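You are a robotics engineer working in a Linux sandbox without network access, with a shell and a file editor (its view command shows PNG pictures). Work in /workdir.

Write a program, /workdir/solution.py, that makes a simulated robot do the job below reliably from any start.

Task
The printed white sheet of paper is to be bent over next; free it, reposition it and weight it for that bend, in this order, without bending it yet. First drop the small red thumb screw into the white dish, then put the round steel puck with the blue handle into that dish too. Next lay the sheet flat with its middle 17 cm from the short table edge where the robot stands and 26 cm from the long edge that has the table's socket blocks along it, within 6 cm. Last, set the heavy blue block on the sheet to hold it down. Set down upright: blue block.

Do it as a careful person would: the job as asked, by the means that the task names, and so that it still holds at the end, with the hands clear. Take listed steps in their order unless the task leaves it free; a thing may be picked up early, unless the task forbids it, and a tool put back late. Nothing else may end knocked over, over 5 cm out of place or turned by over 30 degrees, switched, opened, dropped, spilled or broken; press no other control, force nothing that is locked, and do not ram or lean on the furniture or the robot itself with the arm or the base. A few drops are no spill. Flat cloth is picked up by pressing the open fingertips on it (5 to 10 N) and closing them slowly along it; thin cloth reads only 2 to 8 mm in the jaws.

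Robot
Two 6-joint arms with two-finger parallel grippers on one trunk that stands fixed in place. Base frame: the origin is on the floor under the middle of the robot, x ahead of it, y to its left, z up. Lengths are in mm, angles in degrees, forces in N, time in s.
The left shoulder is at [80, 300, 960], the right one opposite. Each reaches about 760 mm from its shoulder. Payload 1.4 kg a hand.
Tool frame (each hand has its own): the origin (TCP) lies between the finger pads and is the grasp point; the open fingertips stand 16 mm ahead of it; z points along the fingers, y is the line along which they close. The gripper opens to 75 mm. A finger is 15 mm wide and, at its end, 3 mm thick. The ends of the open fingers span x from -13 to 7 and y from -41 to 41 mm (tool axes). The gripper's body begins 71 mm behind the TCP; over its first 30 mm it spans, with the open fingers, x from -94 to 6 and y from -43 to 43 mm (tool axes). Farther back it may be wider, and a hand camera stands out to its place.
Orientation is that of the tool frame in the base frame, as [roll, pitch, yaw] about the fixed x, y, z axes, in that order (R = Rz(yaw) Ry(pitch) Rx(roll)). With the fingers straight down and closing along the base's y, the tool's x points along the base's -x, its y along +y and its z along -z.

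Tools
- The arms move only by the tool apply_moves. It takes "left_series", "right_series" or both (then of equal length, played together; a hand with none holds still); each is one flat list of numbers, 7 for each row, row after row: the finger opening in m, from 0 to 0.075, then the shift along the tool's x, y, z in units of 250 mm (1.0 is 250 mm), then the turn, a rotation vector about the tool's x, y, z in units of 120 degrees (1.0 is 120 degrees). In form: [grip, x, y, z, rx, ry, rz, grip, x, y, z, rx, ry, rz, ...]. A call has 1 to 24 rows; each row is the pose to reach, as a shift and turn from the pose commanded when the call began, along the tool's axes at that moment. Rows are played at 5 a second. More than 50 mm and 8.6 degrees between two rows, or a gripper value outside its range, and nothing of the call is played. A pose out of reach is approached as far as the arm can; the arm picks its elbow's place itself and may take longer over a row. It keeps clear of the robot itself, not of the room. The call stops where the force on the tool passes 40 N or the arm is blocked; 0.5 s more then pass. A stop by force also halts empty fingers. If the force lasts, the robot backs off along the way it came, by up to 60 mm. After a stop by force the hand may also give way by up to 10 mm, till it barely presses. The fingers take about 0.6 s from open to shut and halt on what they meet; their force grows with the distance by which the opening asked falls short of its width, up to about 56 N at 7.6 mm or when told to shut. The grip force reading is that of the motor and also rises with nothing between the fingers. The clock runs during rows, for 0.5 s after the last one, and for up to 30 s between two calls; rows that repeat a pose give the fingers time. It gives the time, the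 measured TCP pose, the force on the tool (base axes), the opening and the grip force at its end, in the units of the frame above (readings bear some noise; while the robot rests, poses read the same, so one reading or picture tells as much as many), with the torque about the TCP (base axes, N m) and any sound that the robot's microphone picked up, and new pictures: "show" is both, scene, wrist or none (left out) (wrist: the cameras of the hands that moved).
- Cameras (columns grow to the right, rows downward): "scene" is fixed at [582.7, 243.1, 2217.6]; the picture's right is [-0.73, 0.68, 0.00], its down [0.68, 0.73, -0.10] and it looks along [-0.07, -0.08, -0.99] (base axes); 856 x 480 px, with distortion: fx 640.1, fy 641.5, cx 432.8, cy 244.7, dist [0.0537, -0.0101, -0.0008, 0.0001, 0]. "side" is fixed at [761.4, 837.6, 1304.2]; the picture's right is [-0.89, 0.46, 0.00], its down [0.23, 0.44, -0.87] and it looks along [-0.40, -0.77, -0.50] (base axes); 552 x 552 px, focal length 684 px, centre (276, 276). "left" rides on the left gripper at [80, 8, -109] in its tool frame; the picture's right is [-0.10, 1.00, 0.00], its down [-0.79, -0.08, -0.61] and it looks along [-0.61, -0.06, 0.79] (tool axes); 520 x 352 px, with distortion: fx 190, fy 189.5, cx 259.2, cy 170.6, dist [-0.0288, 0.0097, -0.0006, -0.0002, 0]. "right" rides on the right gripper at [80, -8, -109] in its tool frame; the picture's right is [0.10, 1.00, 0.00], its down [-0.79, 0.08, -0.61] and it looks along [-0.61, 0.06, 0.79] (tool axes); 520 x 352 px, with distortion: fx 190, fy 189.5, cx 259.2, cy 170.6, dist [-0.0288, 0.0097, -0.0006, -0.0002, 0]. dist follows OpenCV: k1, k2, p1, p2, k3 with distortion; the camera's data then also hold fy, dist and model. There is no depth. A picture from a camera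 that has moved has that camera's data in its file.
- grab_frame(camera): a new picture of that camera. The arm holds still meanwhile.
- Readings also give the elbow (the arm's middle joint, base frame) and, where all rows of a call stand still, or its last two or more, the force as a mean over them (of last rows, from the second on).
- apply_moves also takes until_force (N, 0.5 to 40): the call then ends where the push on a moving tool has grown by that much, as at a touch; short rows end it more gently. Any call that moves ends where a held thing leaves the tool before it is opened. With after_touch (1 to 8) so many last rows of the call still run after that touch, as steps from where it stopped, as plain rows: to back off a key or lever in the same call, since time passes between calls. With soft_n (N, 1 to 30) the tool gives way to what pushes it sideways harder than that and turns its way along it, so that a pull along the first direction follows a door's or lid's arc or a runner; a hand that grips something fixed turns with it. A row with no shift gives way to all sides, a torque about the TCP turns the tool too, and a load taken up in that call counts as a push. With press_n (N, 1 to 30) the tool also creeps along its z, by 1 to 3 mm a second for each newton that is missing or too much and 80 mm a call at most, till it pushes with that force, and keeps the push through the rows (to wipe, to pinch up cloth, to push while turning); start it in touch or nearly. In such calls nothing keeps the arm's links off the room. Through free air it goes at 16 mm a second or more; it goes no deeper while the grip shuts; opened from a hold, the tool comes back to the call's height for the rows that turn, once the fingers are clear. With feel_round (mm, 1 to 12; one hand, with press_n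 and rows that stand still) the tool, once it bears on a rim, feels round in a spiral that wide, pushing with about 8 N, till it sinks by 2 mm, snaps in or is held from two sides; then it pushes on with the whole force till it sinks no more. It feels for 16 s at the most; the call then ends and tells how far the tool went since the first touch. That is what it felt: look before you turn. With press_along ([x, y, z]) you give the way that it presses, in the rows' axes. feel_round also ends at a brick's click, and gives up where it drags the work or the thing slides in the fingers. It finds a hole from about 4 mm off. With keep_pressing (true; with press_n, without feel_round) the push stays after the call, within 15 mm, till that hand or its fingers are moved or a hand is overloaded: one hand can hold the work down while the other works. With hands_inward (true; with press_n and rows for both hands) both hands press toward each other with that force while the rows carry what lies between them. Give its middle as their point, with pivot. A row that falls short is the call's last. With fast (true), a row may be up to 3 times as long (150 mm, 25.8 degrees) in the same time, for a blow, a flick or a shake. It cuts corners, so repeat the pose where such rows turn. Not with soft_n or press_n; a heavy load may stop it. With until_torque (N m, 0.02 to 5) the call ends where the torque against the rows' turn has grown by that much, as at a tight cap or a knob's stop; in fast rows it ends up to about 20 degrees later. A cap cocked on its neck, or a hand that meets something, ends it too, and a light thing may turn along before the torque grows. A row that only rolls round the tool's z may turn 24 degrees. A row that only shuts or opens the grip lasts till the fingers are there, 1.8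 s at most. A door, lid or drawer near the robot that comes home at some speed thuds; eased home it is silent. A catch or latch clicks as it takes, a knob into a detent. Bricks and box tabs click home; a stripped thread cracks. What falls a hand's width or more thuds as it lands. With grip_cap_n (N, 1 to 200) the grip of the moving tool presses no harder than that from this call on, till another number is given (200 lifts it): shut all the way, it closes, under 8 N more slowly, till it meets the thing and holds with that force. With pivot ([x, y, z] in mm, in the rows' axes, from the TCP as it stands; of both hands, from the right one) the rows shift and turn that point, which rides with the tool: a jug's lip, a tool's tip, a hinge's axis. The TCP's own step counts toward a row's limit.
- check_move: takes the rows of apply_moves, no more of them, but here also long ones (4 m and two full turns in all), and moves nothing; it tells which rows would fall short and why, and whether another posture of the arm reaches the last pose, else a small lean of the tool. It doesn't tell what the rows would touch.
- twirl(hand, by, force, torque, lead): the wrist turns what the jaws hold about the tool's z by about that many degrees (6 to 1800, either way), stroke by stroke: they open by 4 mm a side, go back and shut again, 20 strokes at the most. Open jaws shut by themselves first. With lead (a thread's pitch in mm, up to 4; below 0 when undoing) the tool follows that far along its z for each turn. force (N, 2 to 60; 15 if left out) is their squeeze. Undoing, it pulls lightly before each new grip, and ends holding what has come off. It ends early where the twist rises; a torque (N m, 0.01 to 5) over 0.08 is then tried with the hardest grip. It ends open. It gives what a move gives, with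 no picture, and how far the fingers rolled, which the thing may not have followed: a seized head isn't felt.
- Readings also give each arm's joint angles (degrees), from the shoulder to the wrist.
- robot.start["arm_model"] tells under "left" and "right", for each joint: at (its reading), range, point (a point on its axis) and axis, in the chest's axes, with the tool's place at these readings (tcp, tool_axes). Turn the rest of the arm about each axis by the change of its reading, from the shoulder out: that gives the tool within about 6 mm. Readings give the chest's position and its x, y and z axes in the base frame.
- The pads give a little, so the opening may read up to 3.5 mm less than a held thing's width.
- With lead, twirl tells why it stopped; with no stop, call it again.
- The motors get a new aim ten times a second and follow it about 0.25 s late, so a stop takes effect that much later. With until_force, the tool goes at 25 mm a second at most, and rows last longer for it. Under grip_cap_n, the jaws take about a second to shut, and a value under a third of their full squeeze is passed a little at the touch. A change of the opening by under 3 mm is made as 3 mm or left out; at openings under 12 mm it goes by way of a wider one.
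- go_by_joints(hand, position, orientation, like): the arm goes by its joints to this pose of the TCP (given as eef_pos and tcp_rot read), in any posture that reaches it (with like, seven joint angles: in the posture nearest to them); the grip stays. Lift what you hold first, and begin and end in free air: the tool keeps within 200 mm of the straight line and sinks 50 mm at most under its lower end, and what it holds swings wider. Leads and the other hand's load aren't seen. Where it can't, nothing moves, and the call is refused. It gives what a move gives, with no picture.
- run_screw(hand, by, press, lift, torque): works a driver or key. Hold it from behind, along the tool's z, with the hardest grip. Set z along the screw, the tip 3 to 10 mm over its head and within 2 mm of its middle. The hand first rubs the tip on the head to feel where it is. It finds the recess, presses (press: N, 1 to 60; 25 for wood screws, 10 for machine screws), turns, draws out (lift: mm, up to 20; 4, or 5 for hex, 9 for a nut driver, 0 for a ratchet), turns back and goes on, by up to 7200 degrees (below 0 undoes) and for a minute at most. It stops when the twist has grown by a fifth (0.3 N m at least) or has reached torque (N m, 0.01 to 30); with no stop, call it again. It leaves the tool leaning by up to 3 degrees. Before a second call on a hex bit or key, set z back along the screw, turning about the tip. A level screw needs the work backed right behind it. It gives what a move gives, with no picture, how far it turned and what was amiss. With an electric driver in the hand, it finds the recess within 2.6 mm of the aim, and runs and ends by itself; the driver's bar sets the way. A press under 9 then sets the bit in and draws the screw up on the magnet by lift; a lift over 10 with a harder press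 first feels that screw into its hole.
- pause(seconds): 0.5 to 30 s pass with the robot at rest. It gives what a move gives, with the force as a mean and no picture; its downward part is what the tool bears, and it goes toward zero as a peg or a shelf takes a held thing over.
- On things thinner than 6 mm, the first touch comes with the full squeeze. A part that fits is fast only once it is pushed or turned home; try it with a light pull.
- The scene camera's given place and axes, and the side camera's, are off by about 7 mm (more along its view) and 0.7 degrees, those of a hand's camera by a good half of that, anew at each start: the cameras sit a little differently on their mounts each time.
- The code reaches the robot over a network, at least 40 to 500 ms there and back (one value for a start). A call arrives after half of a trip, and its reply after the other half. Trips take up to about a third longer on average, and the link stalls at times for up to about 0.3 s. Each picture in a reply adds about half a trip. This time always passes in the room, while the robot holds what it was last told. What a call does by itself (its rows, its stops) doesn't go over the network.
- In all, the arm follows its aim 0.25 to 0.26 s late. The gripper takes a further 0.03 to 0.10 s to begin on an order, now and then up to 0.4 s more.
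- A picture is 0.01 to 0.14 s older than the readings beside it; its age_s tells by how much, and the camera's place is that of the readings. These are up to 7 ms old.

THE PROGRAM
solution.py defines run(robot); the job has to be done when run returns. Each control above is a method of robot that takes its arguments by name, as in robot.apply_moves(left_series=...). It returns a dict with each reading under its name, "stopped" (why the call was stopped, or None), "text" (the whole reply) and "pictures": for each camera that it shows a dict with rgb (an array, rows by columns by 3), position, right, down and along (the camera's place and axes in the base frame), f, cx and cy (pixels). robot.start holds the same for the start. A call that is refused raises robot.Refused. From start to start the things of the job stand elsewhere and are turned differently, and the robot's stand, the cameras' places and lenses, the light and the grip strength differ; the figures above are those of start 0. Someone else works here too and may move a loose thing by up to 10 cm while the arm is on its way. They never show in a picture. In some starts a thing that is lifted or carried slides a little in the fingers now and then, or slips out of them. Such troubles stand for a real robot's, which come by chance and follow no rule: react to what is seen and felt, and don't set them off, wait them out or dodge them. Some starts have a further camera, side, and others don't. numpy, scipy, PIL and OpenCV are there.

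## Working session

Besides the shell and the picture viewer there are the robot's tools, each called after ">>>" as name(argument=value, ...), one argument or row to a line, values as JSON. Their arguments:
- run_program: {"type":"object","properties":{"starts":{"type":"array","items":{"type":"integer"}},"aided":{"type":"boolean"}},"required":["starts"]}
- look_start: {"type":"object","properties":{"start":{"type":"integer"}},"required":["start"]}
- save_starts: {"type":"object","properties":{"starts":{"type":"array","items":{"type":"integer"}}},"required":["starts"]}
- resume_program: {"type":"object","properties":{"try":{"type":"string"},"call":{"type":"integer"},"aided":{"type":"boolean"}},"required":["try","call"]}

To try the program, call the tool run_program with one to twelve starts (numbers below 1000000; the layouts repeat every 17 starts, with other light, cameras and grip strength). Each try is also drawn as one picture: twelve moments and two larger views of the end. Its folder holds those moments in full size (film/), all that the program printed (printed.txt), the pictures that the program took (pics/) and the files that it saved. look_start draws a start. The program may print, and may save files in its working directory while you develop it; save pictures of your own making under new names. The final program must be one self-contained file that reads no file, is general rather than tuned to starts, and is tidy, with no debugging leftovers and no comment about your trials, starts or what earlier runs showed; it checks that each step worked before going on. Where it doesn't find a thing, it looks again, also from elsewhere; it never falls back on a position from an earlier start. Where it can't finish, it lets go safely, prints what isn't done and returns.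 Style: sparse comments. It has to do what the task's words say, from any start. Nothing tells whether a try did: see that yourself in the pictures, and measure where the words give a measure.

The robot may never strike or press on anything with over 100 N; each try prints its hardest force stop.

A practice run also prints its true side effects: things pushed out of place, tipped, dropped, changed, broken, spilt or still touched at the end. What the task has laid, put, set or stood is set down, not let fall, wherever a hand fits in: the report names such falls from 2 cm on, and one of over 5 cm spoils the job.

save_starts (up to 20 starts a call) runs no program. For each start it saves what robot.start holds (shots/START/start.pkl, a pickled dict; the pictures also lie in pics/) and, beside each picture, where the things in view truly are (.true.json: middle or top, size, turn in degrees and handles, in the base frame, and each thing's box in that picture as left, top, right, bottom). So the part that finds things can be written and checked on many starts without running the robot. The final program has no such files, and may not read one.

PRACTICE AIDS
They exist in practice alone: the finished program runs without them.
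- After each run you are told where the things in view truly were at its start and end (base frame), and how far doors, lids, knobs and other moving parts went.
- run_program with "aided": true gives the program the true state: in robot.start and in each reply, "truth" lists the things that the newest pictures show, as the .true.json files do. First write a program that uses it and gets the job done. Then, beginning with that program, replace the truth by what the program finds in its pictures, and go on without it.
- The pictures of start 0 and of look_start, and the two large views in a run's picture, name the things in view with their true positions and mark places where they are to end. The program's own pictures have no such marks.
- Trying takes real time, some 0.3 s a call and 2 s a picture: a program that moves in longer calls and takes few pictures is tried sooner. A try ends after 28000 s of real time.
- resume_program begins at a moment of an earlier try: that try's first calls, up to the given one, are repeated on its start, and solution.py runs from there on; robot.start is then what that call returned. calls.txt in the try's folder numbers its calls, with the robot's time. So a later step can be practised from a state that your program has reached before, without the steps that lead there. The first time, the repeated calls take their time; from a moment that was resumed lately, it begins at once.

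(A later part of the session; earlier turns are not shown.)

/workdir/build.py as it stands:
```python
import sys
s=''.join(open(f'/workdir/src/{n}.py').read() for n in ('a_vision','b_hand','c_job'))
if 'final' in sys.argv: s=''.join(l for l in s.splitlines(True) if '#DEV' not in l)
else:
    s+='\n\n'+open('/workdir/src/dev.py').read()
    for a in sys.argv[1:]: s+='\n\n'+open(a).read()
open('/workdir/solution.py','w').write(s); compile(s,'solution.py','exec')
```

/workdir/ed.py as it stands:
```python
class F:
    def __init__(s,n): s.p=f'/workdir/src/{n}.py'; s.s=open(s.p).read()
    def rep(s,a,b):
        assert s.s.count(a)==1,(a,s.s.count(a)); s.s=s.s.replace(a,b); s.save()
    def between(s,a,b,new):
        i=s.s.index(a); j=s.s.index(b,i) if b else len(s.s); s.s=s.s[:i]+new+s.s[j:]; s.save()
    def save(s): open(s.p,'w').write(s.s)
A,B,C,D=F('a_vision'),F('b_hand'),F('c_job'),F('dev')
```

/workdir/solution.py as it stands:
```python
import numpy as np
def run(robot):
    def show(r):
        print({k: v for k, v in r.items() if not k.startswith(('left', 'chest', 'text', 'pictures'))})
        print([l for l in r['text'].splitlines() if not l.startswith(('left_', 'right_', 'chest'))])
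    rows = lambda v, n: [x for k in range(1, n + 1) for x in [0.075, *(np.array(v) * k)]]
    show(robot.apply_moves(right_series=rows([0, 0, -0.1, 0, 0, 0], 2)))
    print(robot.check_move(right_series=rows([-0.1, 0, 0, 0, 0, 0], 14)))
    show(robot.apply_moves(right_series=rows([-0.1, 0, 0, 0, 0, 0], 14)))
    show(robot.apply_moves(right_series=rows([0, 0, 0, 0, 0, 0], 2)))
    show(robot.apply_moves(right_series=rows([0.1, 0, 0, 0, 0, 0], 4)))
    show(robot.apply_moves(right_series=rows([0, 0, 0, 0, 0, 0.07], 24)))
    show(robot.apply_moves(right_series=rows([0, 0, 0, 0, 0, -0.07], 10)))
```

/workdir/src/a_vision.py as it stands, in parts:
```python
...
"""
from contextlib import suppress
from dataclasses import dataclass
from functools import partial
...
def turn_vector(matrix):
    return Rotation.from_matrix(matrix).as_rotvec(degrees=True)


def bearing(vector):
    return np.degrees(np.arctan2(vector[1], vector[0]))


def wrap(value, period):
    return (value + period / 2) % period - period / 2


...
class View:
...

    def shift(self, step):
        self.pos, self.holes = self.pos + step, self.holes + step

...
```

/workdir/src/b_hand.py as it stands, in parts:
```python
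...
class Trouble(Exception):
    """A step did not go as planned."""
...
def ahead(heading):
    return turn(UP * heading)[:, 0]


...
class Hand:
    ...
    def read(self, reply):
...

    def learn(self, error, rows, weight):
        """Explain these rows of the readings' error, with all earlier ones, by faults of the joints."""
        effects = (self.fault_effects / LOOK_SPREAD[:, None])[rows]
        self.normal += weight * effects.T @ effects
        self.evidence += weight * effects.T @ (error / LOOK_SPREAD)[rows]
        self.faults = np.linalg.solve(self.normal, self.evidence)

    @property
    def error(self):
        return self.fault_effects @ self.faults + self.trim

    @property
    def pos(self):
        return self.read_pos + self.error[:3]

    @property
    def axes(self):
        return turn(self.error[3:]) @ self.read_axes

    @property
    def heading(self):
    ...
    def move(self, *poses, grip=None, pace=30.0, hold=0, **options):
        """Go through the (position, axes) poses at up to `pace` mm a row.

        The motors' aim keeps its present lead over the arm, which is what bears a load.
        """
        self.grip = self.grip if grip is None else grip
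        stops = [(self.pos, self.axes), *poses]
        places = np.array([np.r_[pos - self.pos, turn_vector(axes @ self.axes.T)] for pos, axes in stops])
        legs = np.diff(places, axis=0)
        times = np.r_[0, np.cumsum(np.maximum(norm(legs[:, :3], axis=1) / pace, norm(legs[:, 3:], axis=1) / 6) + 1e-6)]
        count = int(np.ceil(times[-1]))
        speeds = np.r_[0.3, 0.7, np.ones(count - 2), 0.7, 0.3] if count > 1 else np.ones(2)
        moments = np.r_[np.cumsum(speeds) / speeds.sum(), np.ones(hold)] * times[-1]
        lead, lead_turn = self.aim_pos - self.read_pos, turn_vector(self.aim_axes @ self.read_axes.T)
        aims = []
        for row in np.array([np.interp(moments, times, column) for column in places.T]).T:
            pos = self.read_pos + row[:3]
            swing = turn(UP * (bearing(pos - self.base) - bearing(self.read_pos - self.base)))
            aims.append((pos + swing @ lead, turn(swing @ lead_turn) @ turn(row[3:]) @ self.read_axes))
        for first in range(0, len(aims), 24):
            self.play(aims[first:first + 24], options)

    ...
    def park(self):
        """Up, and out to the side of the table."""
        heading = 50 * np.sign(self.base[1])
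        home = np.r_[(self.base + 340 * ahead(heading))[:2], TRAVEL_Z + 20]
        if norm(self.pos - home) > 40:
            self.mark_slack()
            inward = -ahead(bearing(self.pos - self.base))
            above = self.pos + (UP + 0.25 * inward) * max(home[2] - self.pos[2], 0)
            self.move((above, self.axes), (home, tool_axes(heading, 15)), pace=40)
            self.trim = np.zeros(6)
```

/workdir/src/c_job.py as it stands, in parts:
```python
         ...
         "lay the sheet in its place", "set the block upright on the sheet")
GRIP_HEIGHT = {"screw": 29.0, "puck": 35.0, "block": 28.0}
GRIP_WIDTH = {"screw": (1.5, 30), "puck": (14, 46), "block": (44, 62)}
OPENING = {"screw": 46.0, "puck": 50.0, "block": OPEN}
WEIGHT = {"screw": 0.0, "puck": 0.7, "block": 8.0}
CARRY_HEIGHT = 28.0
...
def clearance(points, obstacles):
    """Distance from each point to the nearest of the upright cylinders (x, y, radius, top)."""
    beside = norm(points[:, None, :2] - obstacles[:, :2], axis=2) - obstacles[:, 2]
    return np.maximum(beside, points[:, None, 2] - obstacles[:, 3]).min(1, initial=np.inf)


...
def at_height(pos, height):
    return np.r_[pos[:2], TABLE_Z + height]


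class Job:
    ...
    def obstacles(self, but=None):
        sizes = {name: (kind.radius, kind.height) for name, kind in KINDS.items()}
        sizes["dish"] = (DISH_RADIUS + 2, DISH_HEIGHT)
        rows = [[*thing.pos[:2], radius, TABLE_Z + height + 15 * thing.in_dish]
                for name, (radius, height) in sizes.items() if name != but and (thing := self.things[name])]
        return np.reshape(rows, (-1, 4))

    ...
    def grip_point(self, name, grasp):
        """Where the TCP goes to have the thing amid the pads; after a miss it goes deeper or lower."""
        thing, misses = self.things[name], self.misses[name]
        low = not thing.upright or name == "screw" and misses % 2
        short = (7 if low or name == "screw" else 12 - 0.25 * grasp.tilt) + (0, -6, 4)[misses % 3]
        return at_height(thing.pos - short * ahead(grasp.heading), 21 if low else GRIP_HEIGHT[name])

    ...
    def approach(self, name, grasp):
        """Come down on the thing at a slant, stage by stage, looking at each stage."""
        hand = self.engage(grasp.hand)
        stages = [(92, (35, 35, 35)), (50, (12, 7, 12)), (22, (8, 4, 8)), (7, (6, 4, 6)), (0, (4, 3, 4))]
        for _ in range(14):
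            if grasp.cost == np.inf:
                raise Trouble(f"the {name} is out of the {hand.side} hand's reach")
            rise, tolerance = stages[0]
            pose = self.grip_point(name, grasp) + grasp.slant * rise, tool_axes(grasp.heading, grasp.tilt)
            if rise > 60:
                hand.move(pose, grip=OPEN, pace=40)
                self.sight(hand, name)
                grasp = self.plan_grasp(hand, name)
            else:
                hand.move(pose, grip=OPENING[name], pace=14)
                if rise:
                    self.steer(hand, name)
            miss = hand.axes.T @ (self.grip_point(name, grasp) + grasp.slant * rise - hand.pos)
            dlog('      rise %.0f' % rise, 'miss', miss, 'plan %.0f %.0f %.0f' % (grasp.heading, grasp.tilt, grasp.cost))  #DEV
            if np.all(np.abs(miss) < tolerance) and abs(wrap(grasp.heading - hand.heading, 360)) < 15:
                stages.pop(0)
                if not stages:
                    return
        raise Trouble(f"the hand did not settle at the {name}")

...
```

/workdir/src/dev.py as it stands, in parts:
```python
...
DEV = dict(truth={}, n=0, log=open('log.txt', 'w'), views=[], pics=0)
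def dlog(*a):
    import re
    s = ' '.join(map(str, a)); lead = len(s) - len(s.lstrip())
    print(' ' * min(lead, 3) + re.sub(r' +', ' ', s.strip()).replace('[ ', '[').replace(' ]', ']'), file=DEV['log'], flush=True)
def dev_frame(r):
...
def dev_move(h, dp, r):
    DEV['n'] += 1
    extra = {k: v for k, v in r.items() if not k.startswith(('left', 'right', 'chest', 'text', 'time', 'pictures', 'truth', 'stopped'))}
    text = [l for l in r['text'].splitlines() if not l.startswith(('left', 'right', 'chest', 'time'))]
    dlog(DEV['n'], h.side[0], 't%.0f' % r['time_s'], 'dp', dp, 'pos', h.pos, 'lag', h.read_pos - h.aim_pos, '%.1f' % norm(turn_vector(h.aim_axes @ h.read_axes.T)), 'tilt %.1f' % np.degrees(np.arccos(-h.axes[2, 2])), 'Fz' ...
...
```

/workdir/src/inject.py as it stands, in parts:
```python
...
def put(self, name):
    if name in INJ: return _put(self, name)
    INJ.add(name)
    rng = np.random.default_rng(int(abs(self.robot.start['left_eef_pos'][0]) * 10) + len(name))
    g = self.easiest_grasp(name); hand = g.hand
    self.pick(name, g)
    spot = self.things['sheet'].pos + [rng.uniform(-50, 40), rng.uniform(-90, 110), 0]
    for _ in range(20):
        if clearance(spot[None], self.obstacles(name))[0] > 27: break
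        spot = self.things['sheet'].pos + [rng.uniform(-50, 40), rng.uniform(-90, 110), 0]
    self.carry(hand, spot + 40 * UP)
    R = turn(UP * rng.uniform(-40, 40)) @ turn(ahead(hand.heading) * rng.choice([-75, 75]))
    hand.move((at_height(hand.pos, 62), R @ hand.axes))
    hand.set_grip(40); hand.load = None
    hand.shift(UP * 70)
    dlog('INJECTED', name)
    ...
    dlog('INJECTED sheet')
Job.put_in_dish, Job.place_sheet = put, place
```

```bash
cd /workdir && python3 - <<'E'
from ed import *
A.rep("from contextlib import suppress\n","import re\nfrom contextlib import suppress\n")
B.between("        for first in range(0, len(aims), 24):","    def shift(",'''        if not all(self.play(aims[first:first + 24], **options) for first in range(0, len(aims), 24)):
            self.play([(self.aim_pos + step * self.inward, self.aim_axes) for step in (8, 20, 28)])
            raise Trouble(f"the {self.side} arm came to the end of its reach")

    def play(self, aims, **options):
        """Send the motors through these poses; False if they ended well short of the last."""
        series = []
        for pos, axes in aims:
            series += [self.grip / 1000, *(self.aim_axes.T @ (pos - self.aim_pos) / 250),
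                       *(turn_vector(self.aim_axes.T @ axes) / 120)]
        reply = self.robot.apply_moves(**{f"{self.side}_series": [float(v) for v in series]}, **options)
        self.read(reply)
        step = aims[-1][0] - self.aim_pos  #DEV
        short_row = re.search(r"out of reach.*?row (\\d+)", reply["text"])
        self.aim_pos, self.aim_axes = aims[int(short_row[1]) - 1 if short_row else -1]
        dev_move(self, step, reply)  #DEV
        if reply["stopped"]:
            self.aim_pos, self.aim_axes = self.read_pos, self.read_axes
            raise Trouble(reply["stopped"])
        return norm(aims[-1][0] - self.aim_pos) < 15

''')
B.rep('''    @property
    def foot(self):''','''    @property
    def inward(self):
        return ahead(bearing(self.base - self.pos))

    @property
    def foot(self):''')
B.rep("""            inward = -ahead(bearing(self.pos - self.base))
            above = self.pos + (UP + 0.25 * inward)""","""            above = self.pos + (UP + 0.25 * self.inward)""")
D.rep("if not l.startswith(('left', 'right', 'chest', 'time'))]","if not l.startswith(('left_', 'right_', 'chest', 'time')) and 'joints allow' not in l]")
C.rep('''GRIP_HEIGHT = {"screw": 29.0, "puck": 35.0, "block": 28.0}
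''','''GRIP_HEIGHT = {"screw": 29.0, "puck": 35.0, "block": 28.0}
LOW_GRIP_HEIGHT = {"screw": 23.5, "puck": 27.0}
LOWEST_GRIP_Z = TABLE_Z + 21.5   # any lower, the closing tips would pucker the paper
''')
C.rep("21 if low else GRIP_HEIGHT[name])","(LOW_GRIP_HEIGHT if low else GRIP_HEIGHT)[name])")
C.rep("""            if np.all(np.abs(miss) < tolerance) and abs(wrap(grasp.heading - hand.heading, 360)) < 15:
""","""            facing = abs(wrap(grasp.heading - hand.heading, 360)) < 15
            if facing and np.all(np.abs(miss) < tolerance) and hand.pos[2] > LOWEST_GRIP_Z:
""")
s=open('src/inject.py').read()
s=s.replace("if clearance(spot[None], self.obstacles(name))[0] > 27: break","if clearance(spot[None], self.obstacles(name))[0] > 27 and norm((spot - hand.base)[:2]) < 520: break").replace("range(20)","range(200)").replace("rng.uniform(-50, 40), rng.uniform(-90, 110)","rng.uniform(-70, 40), rng.uniform(-110, 110)")
s=s.replace("[-75, 75]","[-65, 65]").replace("    hand.move((at_height(hand.pos, 62), R @ hand.axes))","    with suppress(Trouble): hand.move((at_height(hand.pos, 66), R @ hand.axes))").replace("rng.uniform(-40, 40)","rng.uniform(-15, 15)")
s=s.replace("Job.put_in_dish, Job.place_sheet = put, place","Job.put_in_dish = put\n_adv = Job.advance\nJob.advance = lambda self: (lambda s: s if self.done < 2 else None)(_adv(self))")
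open('src/inject2.py','w').write(s)
E
python3 build.py src/inject2.py
```

```text
(no output)
```

>>> run_program(
  starts=[51,52,53,54,55,56,57,58],
  aided=true,
)

```text
start 51: the program ran to its end; ended at 186 s after 113 calls; force stops 0; side effects: none; picture: runs/020_start51/film.png
truly, at the start (base frame, mm): thumb screw middle [463.0, 78.0, 814.0], turned 105.0 degrees; porcelain dish middle [439.0, 344.0, 826.0], turned 111.0 degrees; polishing puck middle [645.0, 142.0, 825.0], turned -9.0 degrees; data sheet middle [550.0, 50.0, 800.0], its own corners [[478.0, -117.0, 800.0], [684.0, -73.0, 800.0], [622.0, 217.0, 800.0], [416.0, 173.0, 800.0]], 100% lying open; riser block middle [635.0, 388.0, 827.0], turned -130.0 degrees
truly, at the end (base frame, mm): thumb screw middle [445.0, 345.0, 820.0], turned 127.0 degrees; porcelain dish middle [426.0, 341.0, 826.0], turned 113.0 degrees; polishing puck middle [418.0, 340.0, 831.0], turned 120.0 degrees; data sheet middle [554.0, 48.0, 800.0], its own corners [[488.0, -122.0, 800.0], [692.0, -71.0, 800.0], [619.0, 217.0, 800.0], [416.0, 166.0, 800.0]], 100% lying open; riser block middle [635.0, 388.0, 827.0], turned -130.0 degrees
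truly, parts that move: first detector console power switch turns from -7 (shut) to 7 (open) degrees: -7 at the start, -7 to -7 on the way, -7 at the end; first detector console store button slides from 0 (shut) to 3 (open) mm: -0 at the start, -0 to -0 on the way, -0 at the end; first detector console clear button slides from 0 (shut) to 3 (open) mm: -0 at the start, -0 to -0 on the way, -0 at the end; first detector console lamp knob turns from 0 (shut) to 220 (open) degrees: 0 at the start, 0 to 0 on the way, 0 at the end; first detector console bias knob turns from 0 (shut) to 165 (open) degrees: 0 at the start, 0 to 0 on the way, 0 at the end; first detector console sensor knob turns from 0 (shut) to 165 (open) degrees: 0 at the start, 0 to 0 on the way, 0 at the end
Trouble: the puck is not seen where it was
Not done: lay the sheet in its place; set the block upright on the sheet

start 52: the program ran to its end; ended at 167 s after 104 calls; force stops 0; side effects: none; picture: runs/020_start52/film.png
truly, at the start (base frame, mm): thumb screw middle [489.0, 77.0, 814.0], turned 8.0 degrees; porcelain dish middle [430.0, 302.0, 826.0], turned -140.0 degrees; polishing puck middle [567.0, 132.0, 825.0], turned -113.0 degrees; data sheet middle [550.0, 0.0, 800.0], its own corners [[478.0, -167.0, 800.0], [684.0, -123.0, 800.0], [622.0, 167.0, 801.0], [416.0, 123.0, 800.0]], 100% lying open; riser block middle [557.0, 285.0, 827.0], turned 169.0 degrees
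truly, at the end (base frame, mm): thumb screw middle [446.0, 305.0, 818.0], turned 23.0 degrees; porcelain dish middle [430.0, 302.0, 826.0], turned -138.0 degrees; polishing puck middle [417.0, 302.0, 836.0], turned -133.0 degrees; data sheet middle [550.0, 0.0, 800.0], its own corners [[477.0, -167.0, 800.0], [683.0, -124.0, 800.0], [622.0, 167.0, 800.0], [417.0, 124.0, 800.0]], 100% lying open; riser block middle [557.0, 285.0, 827.0], turned 169.0 degrees
truly, parts that move: first detector console clear button slides from 0 (shut) to 3 (open) mm: -0 at the start, -0 to -0 on the way, -0 at the end; first detector console power switch turns from -7 (shut) to 7 (open) degrees: -7 at the start, -7 to -7 on the way, -7 at the end; first detector console store button slides from 0 (shut) to 3 (open) mm: -0 at the start, -0 to -0 on the way, -0 at the end; first detector console lamp knob turns from 0 (shut) to 220 (open) degrees: 0 at the start, 0 to 0 on the way, 0 at the end
Not done: lay the sheet in its place; set the block upright on the sheet

start 53: the program ran to its end; ended at 180 s after 104 calls; force stops 0; side effects: none; picture: runs/020_start53/film.png
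truly, at the start (base frame, mm): thumb screw middle [619.0, 55.0, 814.0], turned -113.0 degrees; porcelain dish middle [434.0, 310.0, 826.0], turned -83.0 degrees; polishing puck middle [548.0, -17.0, 825.0], turned 107.0 degrees; data sheet middle [550.0, 0.0, 800.0], its own corners [[478.0, -167.0, 800.0], [684.0, -123.0, 800.0], [622.0, 167.0, 800.0], [416.0, 123.0, 800.0]], 100% lying open; riser block middle [627.0, 351.0, 827.0], turned 159.0 degrees
truly, at the end (base frame, mm): thumb screw middle [458.0, 318.0, 812.0], turned -158.0 degrees; porcelain dish middle [444.0, 311.0, 826.0], turned -84.0 degrees; polishing puck middle [439.0, 312.0, 821.0], turned 49.0 degrees; data sheet middle [550.0, 0.0, 800.0], its own corners [[479.0, -168.0, 800.0], [684.0, -123.0, 800.0], [621.0, 167.0, 800.0], [416.0, 122.0, 800.0]], 100% lying open; riser block middle [627.0, 351.0, 827.0], turned 159.0 degrees
truly, parts that move: first detector console power switch turns from -7 (shut) to 7 (open) degrees: -7 at the start, -7 to -7 on the way, -7 at the end; first detector console store button slides from 0 (shut) to 3 (open) mm: -0 at the start, -0 to -0 on the way, -0 at the end; first detector console lamp knob turns from 0 (shut) to 220 (open) degrees: 0 at the start, 0 to 0 on the way, 0 at the end; first detector console clear button slides from 0 (shut) to 3 (open) mm: -0 at the start, -0 to -0 on the way, -0 at the end; first detector console bias knob turns from 0 (shut) to 165 (open) degrees: 0 at the start, 0 to 0 on the way, 0 at the end; first detector console sensor knob turns from 0 (shut) to 165 (open) degrees: 0 at the start, 0 to 0 on the way, 0 at the end
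Not done: lay the sheet in its place; set the block upright on the sheet

start 54: the program ran to its end; ended at 169 s after 104 calls; force stops 0; side effects: none; picture: runs/020_start54/film.png
truly, at the start (base frame, mm): thumb screw middle [527.0, 130.0, 814.0], turned -163.0 degrees; porcelain dish middle [425.0, 219.0, 826.0], turned -86.0 degrees; polishing puck middle [492.0, -61.0, 825.0], turned 49.0 degrees; data sheet middle [550.0, 0.0, 800.0], its own corners [[478.0, -167.0, 800.0], [684.0, -123.0, 800.0], [622.0, 167.0, 801.0], [416.0, 123.0, 800.0]], 100% lying open; riser block middle [581.0, 303.0, 827.0], turned 166.0 degrees
truly, at the end (base frame, mm): thumb screw middle [434.0, 235.0, 820.0], turned 164.0 degrees; porcelain dish middle [428.0, 217.0, 826.0], turned -89.0 degrees; polishing puck middle [423.0, 215.0, 821.0], turned 69.0 degrees; data sheet middle [551.0, 1.0, 800.0], its own corners [[479.0, -166.0, 800.0], [684.0, -122.0, 800.0], [622.0, 168.0, 800.0], [417.0, 124.0, 800.0]], 100% lying open; riser block middle [581.0, 303.0, 827.0], turned 166.0 degrees
truly, parts that move: first detector console power switch turns from -7 (shut) to 7 (open) degrees: -7 at the start, -7 to -7 on the way, -7 at the end; first detector console store button slides from 0 (shut) to 3 (open) mm: -0 at the start, -0 to -0 on the way, -0 at the end; first detector console lamp knob turns from 0 (shut) to 220 (open) degrees: 0 at the start, 0 to 0 on the way, 0 at the end; first detector console clear button slides from 0 (shut) to 3 (open) mm: -0 at the start, -0 to -0 on the way, -0 at the end; first detector console bias knob turns from 0 (shut) to 165 (open) degrees: 0 at the start, 0 to 0 on the way, 0 at the end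; first detector console sensor knob turns from 0 (shut) to 165 (open) degrees: 0 at the start, 0 to 0 on the way, 0 at the end
Not done: lay the sheet in its place; set the block upright on the sheet

start 55: the program ran to its end; ended at 174 s after 104 calls; force stops 0; side effects: none; picture: runs/020_start55/film.png
truly, at the start (base frame, mm): thumb screw middle [476.0, -46.0, 814.0], turned 128.0 degrees; porcelain dish middle [463.0, 220.0, 826.0], turned -177.0 degrees; polishing puck middle [534.0, 51.0, 825.0], turned 4.0 degrees; data sheet middle [550.0, -50.0, 800.0], its own corners [[478.0, -217.0, 800.0], [684.0, -173.0, 800.0], [622.0, 117.0, 801.0], [416.0, 73.0, 800.0]], 100% lying open; riser block middle [636.0, 267.0, 827.0], turned 124.0 degrees
truly, at the end (base frame, mm): thumb screw middle [479.0, 217.0, 818.0], turned 95.0 degrees; porcelain dish middle [463.0, 220.0, 826.0], turned -177.0 degrees; polishing puck middle [450.0, 225.0, 834.0], turned -55.0 degrees; data sheet middle [554.0, -58.0, 800.0], its own corners [[478.0, -223.0, 800.0], [684.0, -185.0, 800.0], [630.0, 107.0, 800.0], [424.0, 70.0, 800.0]], 100% lying open; riser block middle [636.0, 267.0, 827.0], turned 124.0 degrees
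truly, parts that move: first detector console store button slides from 0 (shut) to 3 (open) mm: -0 at the start, -0 to -0 on the way, -0 at the end; first detector console power switch turns from -7 (shut) to 7 (open) degrees: -7 at the start, -7 to -7 on the way, -7 at the end; first detector console clear button slides from 0 (shut) to 3 (open) mm: -0 at the start, -0 to -0 on the way, -0 at the end; first detector console lamp knob turns from 0 (shut) to 220 (open) degrees: 0 at the start, 0 to 0 on the way, 0 at the end
Trouble: the left arm came to the end of its reach
Not done: lay the sheet in its place; set the block upright on the sheet

start 56: the program ran to its end; ended at 272 s after 152 calls; force stops 0; side effects: none; picture: runs/020_start56/film.png
truly, at the start (base frame, mm): thumb screw middle [596.0, 94.0, 814.0], turned 32.0 degrees; porcelain dish middle [493.0, 258.0, 826.0], turned 92.0 degrees; polishing puck middle [686.0, -95.0, 825.0], turned 73.0 degrees; data sheet middle [600.0, 0.0, 800.0], its own corners [[528.0, -167.0, 800.0], [734.0, -123.0, 800.0], [672.0, 167.0, 801.0], [466.0, 123.0, 800.0]], 100% lying open; riser block middle [713.0, 319.0, 827.0], turned 163.0 degrees
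truly, at the end (base frame, mm): thumb screw middle [501.0, 261.0, 820.0], turned 61.0 degrees; porcelain dish middle [482.0, 259.0, 826.0], turned 93.0 degrees; polishing puck middle [474.0, 259.0, 832.0], turned 88.0 degrees; data sheet middle [604.0, 4.0, 800.0], its own corners [[538.0, -166.0, 800.0], [741.0, -115.0, 800.0], [670.0, 173.0, 800.0], [466.0, 123.0, 800.0]], 100% lying open; riser block middle [713.0, 319.0, 827.0], turned 163.0 degrees
truly, parts that move: first detector console power switch turns from -7 (shut) to 7 (open) degrees: -7 at the start, -7 to -7 on the way, -7 at the end; first detector console store button slides from 0 (shut) to 3 (open) mm: -0 at the start, -0 to -0 on the way, -0 at the end; first detector console lamp knob turns from 0 (shut) to 220 (open) degrees: 0 at the start, 0 to 0 on the way, 0 at the end; first detector console clear button slides from 0 (shut) to 3 (open) mm: -0 at the start, -0 to -0 on the way, -0 at the end; first detector console bias knob turns from 0 (shut) to 165 (open) degrees: 0 at the start, 0 to 0 on the way, 0 at the end; first detector console sensor knob turns from 0 (shut) to 165 (open) degrees: 0 at the start, 0 to 0 on the way, 0 at the end
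Trouble: the left arm came to the end of its reach
Trouble: the puck is not seen where it was
Trouble: the puck is not seen where it was
Not done: lay the sheet in its place; set the block upright on the sheet

start 57: the program ran to its end; ended at 177 s after 104 calls; force stops 0; side effects: none; picture: runs/020_start57/film.png
truly, at the start (base frame, mm): thumb screw middle [532.0, 105.0, 814.0], turned 48.0 degrees; porcelain dish middle [436.0, 301.0, 826.0], turned -172.0 degrees; polishing puck middle [467.0, -42.0, 825.0], turned -129.0 degrees; data sheet middle [550.0, -50.0, 800.0], its own corners [[478.0, -217.0, 800.0], [684.0, -173.0, 800.0], [622.0, 117.0, 801.0], [416.0, 73.0, 800.0]], 100% lying open; riser block middle [629.0, 291.0, 827.0], turned -19.0 degrees
truly, at the end (base frame, mm): thumb screw middle [454.0, 303.0, 818.0], turned 107.0 degrees; porcelain dish middle [437.0, 301.0, 826.0], turned -173.0 degrees; polishing puck middle [424.0, 301.0, 836.0], turned -95.0 degrees; data sheet middle [549.0, -50.0, 800.0], its own corners [[478.0, -217.0, 800.0], [683.0, -173.0, 800.0], [621.0, 118.0, 800.0], [416.0, 74.0, 800.0]], 100% lying open; riser block middle [629.0, 291.0, 827.0], turned -19.0 degrees
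truly, parts that move: first detector console power switch turns from -7 (shut) to 7 (open) degrees: -7 at the start, -7 to -7 on the way, -7 at the end; first detector console store button slides from 0 (shut) to 3 (open) mm: -0 at the start, -0 to -0 on the way, -0 at the end; first detector console lamp knob turns from 0 (shut) to 220 (open) degrees: 0 at the start, 0 to 0 on the way, 0 at the end; first detector console clear button slides from 0 (shut) to 3 (open) mm: -0 at the start, -0 to -0 on the way, -0 at the end
Not done: lay the sheet in its place; set the block upright on the sheet

start 58: the program ran to its end; ended at 237 s after 138 calls; force stops 0; side effects: none; picture: runs/020_start58/film.png
truly, at the start (base frame, mm): thumb screw middle [509.0, -15.0, 814.0], turned 173.0 degrees; porcelain dish middle [487.0, 299.0, 826.0], turned -64.0 degrees; polishing puck middle [481.0, -97.0, 825.0], turned 92.0 degrees; data sheet middle [550.0, -50.0, 800.0], its own corners [[478.0, -217.0, 800.0], [684.0, -173.0, 800.0], [622.0, 117.0, 800.0], [416.0, 73.0, 800.0]], 100% lying open; riser block middle [668.0, 151.0, 827.0], turned -97.0 degrees
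truly, at the end (base frame, mm): thumb screw middle [508.0, 301.0, 819.0], turned -109.0 degrees; porcelain dish middle [489.0, 298.0, 826.0], turned -64.0 degrees; polishing puck middle [476.0, 298.0, 832.0], turned 144.0 degrees; data sheet middle [551.0, -54.0, 800.0], its own corners [[477.0, -220.0, 800.0], [683.0, -179.0, 800.0], [624.0, 112.0, 800.0], [418.0, 71.0, 800.0]], 100% lying open; riser block middle [668.0, 151.0, 827.0], turned -97.0 degrees
truly, parts that move: first detector console power switch turns from -7 (shut) to 7 (open) degrees: -7 at the start, -7 to -7 on the way, -7 at the end; first detector console store button slides from 0 (shut) to 3 (open) mm: -0 at the start, -0 to -0 on the way, -0 at the end; first detector console clear button slides from 0 (shut) to 3 (open) mm: -0 at the start, -0 to -0 on the way, -0 at the end; first detector console lamp knob turns from 0 (shut) to 220 (open) degrees: 0 at the start, 0 to 0 on the way, 0 at the end; first detector console bias knob turns from 0 (shut) to 165 (open) degrees: 0 at the start, 0 to 0 on the way, 0 at the end; first detector console sensor knob turns from 0 (shut) to 165 (open) degrees: 0 at the start, 0 to 0 on the way, 0 at the end
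Not done: lay the sheet in its place; set the block upright on the sheet
```

```bash
cd /workdir && ls runs | tail -15 && grep -n "out of reach" runs/020*/log.txt | head -20; wc -l src/*.py; cat build.py
```

```text
018_start46
018_start47
018_start48
018_start49
018_start50
018_start60
019_start0
020_start51
020_start52
020_start53
020_start54
020_start55
020_start56
020_start57
020_start58
runs/020_start55/log.txt:44:24 l t40 dp [0. 0. -61.7] pos [481.2 50.1 879.3] lag [-1.1 -0.9 2.7] 6.3 tilt 56.2 Fz 0.2 g 4.6 el 20 ['left hand out of reach, approached as far as the arm can: row 12 (row 12: joint 4 at its end (1 is at the shoulder); short by 5.0 mm and 6.0 degrees)']
runs/020_start55/log.txt:46:26 l t43 dp [0. 0. 70.] pos [475.9 50.7 887.6] lag [-6.2 -0.3 -35.4] 5.8 tilt 56.2 Fz -0.8 g 39.6 el 22 ['left hand out of reach, approached as far as the arm can: row 3 (row 3: joint 4 at its end (1 is at the shoulder); short by 25.0 mm and 0.0 degrees)']
runs/020_start56/log.txt:44:22 l t38 dp [33.2 -85.9 17.1] pos [611.7 61.2 881.8] lag [4. 3. 9.5] 1.7 tilt 33.0 Fz 2.6 g 4.6 el 17 ['left hand out of reach, approached as far as the arm can: row 3 (row 3: the arm is stretched; short by 5.0 mm and 0.0 degrees)']
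  455 src/a_vision.py
  269 src/b_hand.py
  508 src/c_job.py
   46 src/dev.py
   30 src/inject.py
   32 src/inject2.py
 1340 total
import sys
s=''.join(open(f'/workdir/src/{n}.py').read() for n in ('a_vision','b_hand','c_job'))
if 'final' in sys.argv: s=''.join(l for l in s.splitlines(True) if '#DEV' not in l)
else:
    s+='\n\n'+open('/workdir/src/dev.py').read()
    for a in sys.argv[1:]: s+='\n\n'+open(a).read()
open('/workdir/solution.py','w').write(s); compile(s,'solution.py','exec')
```

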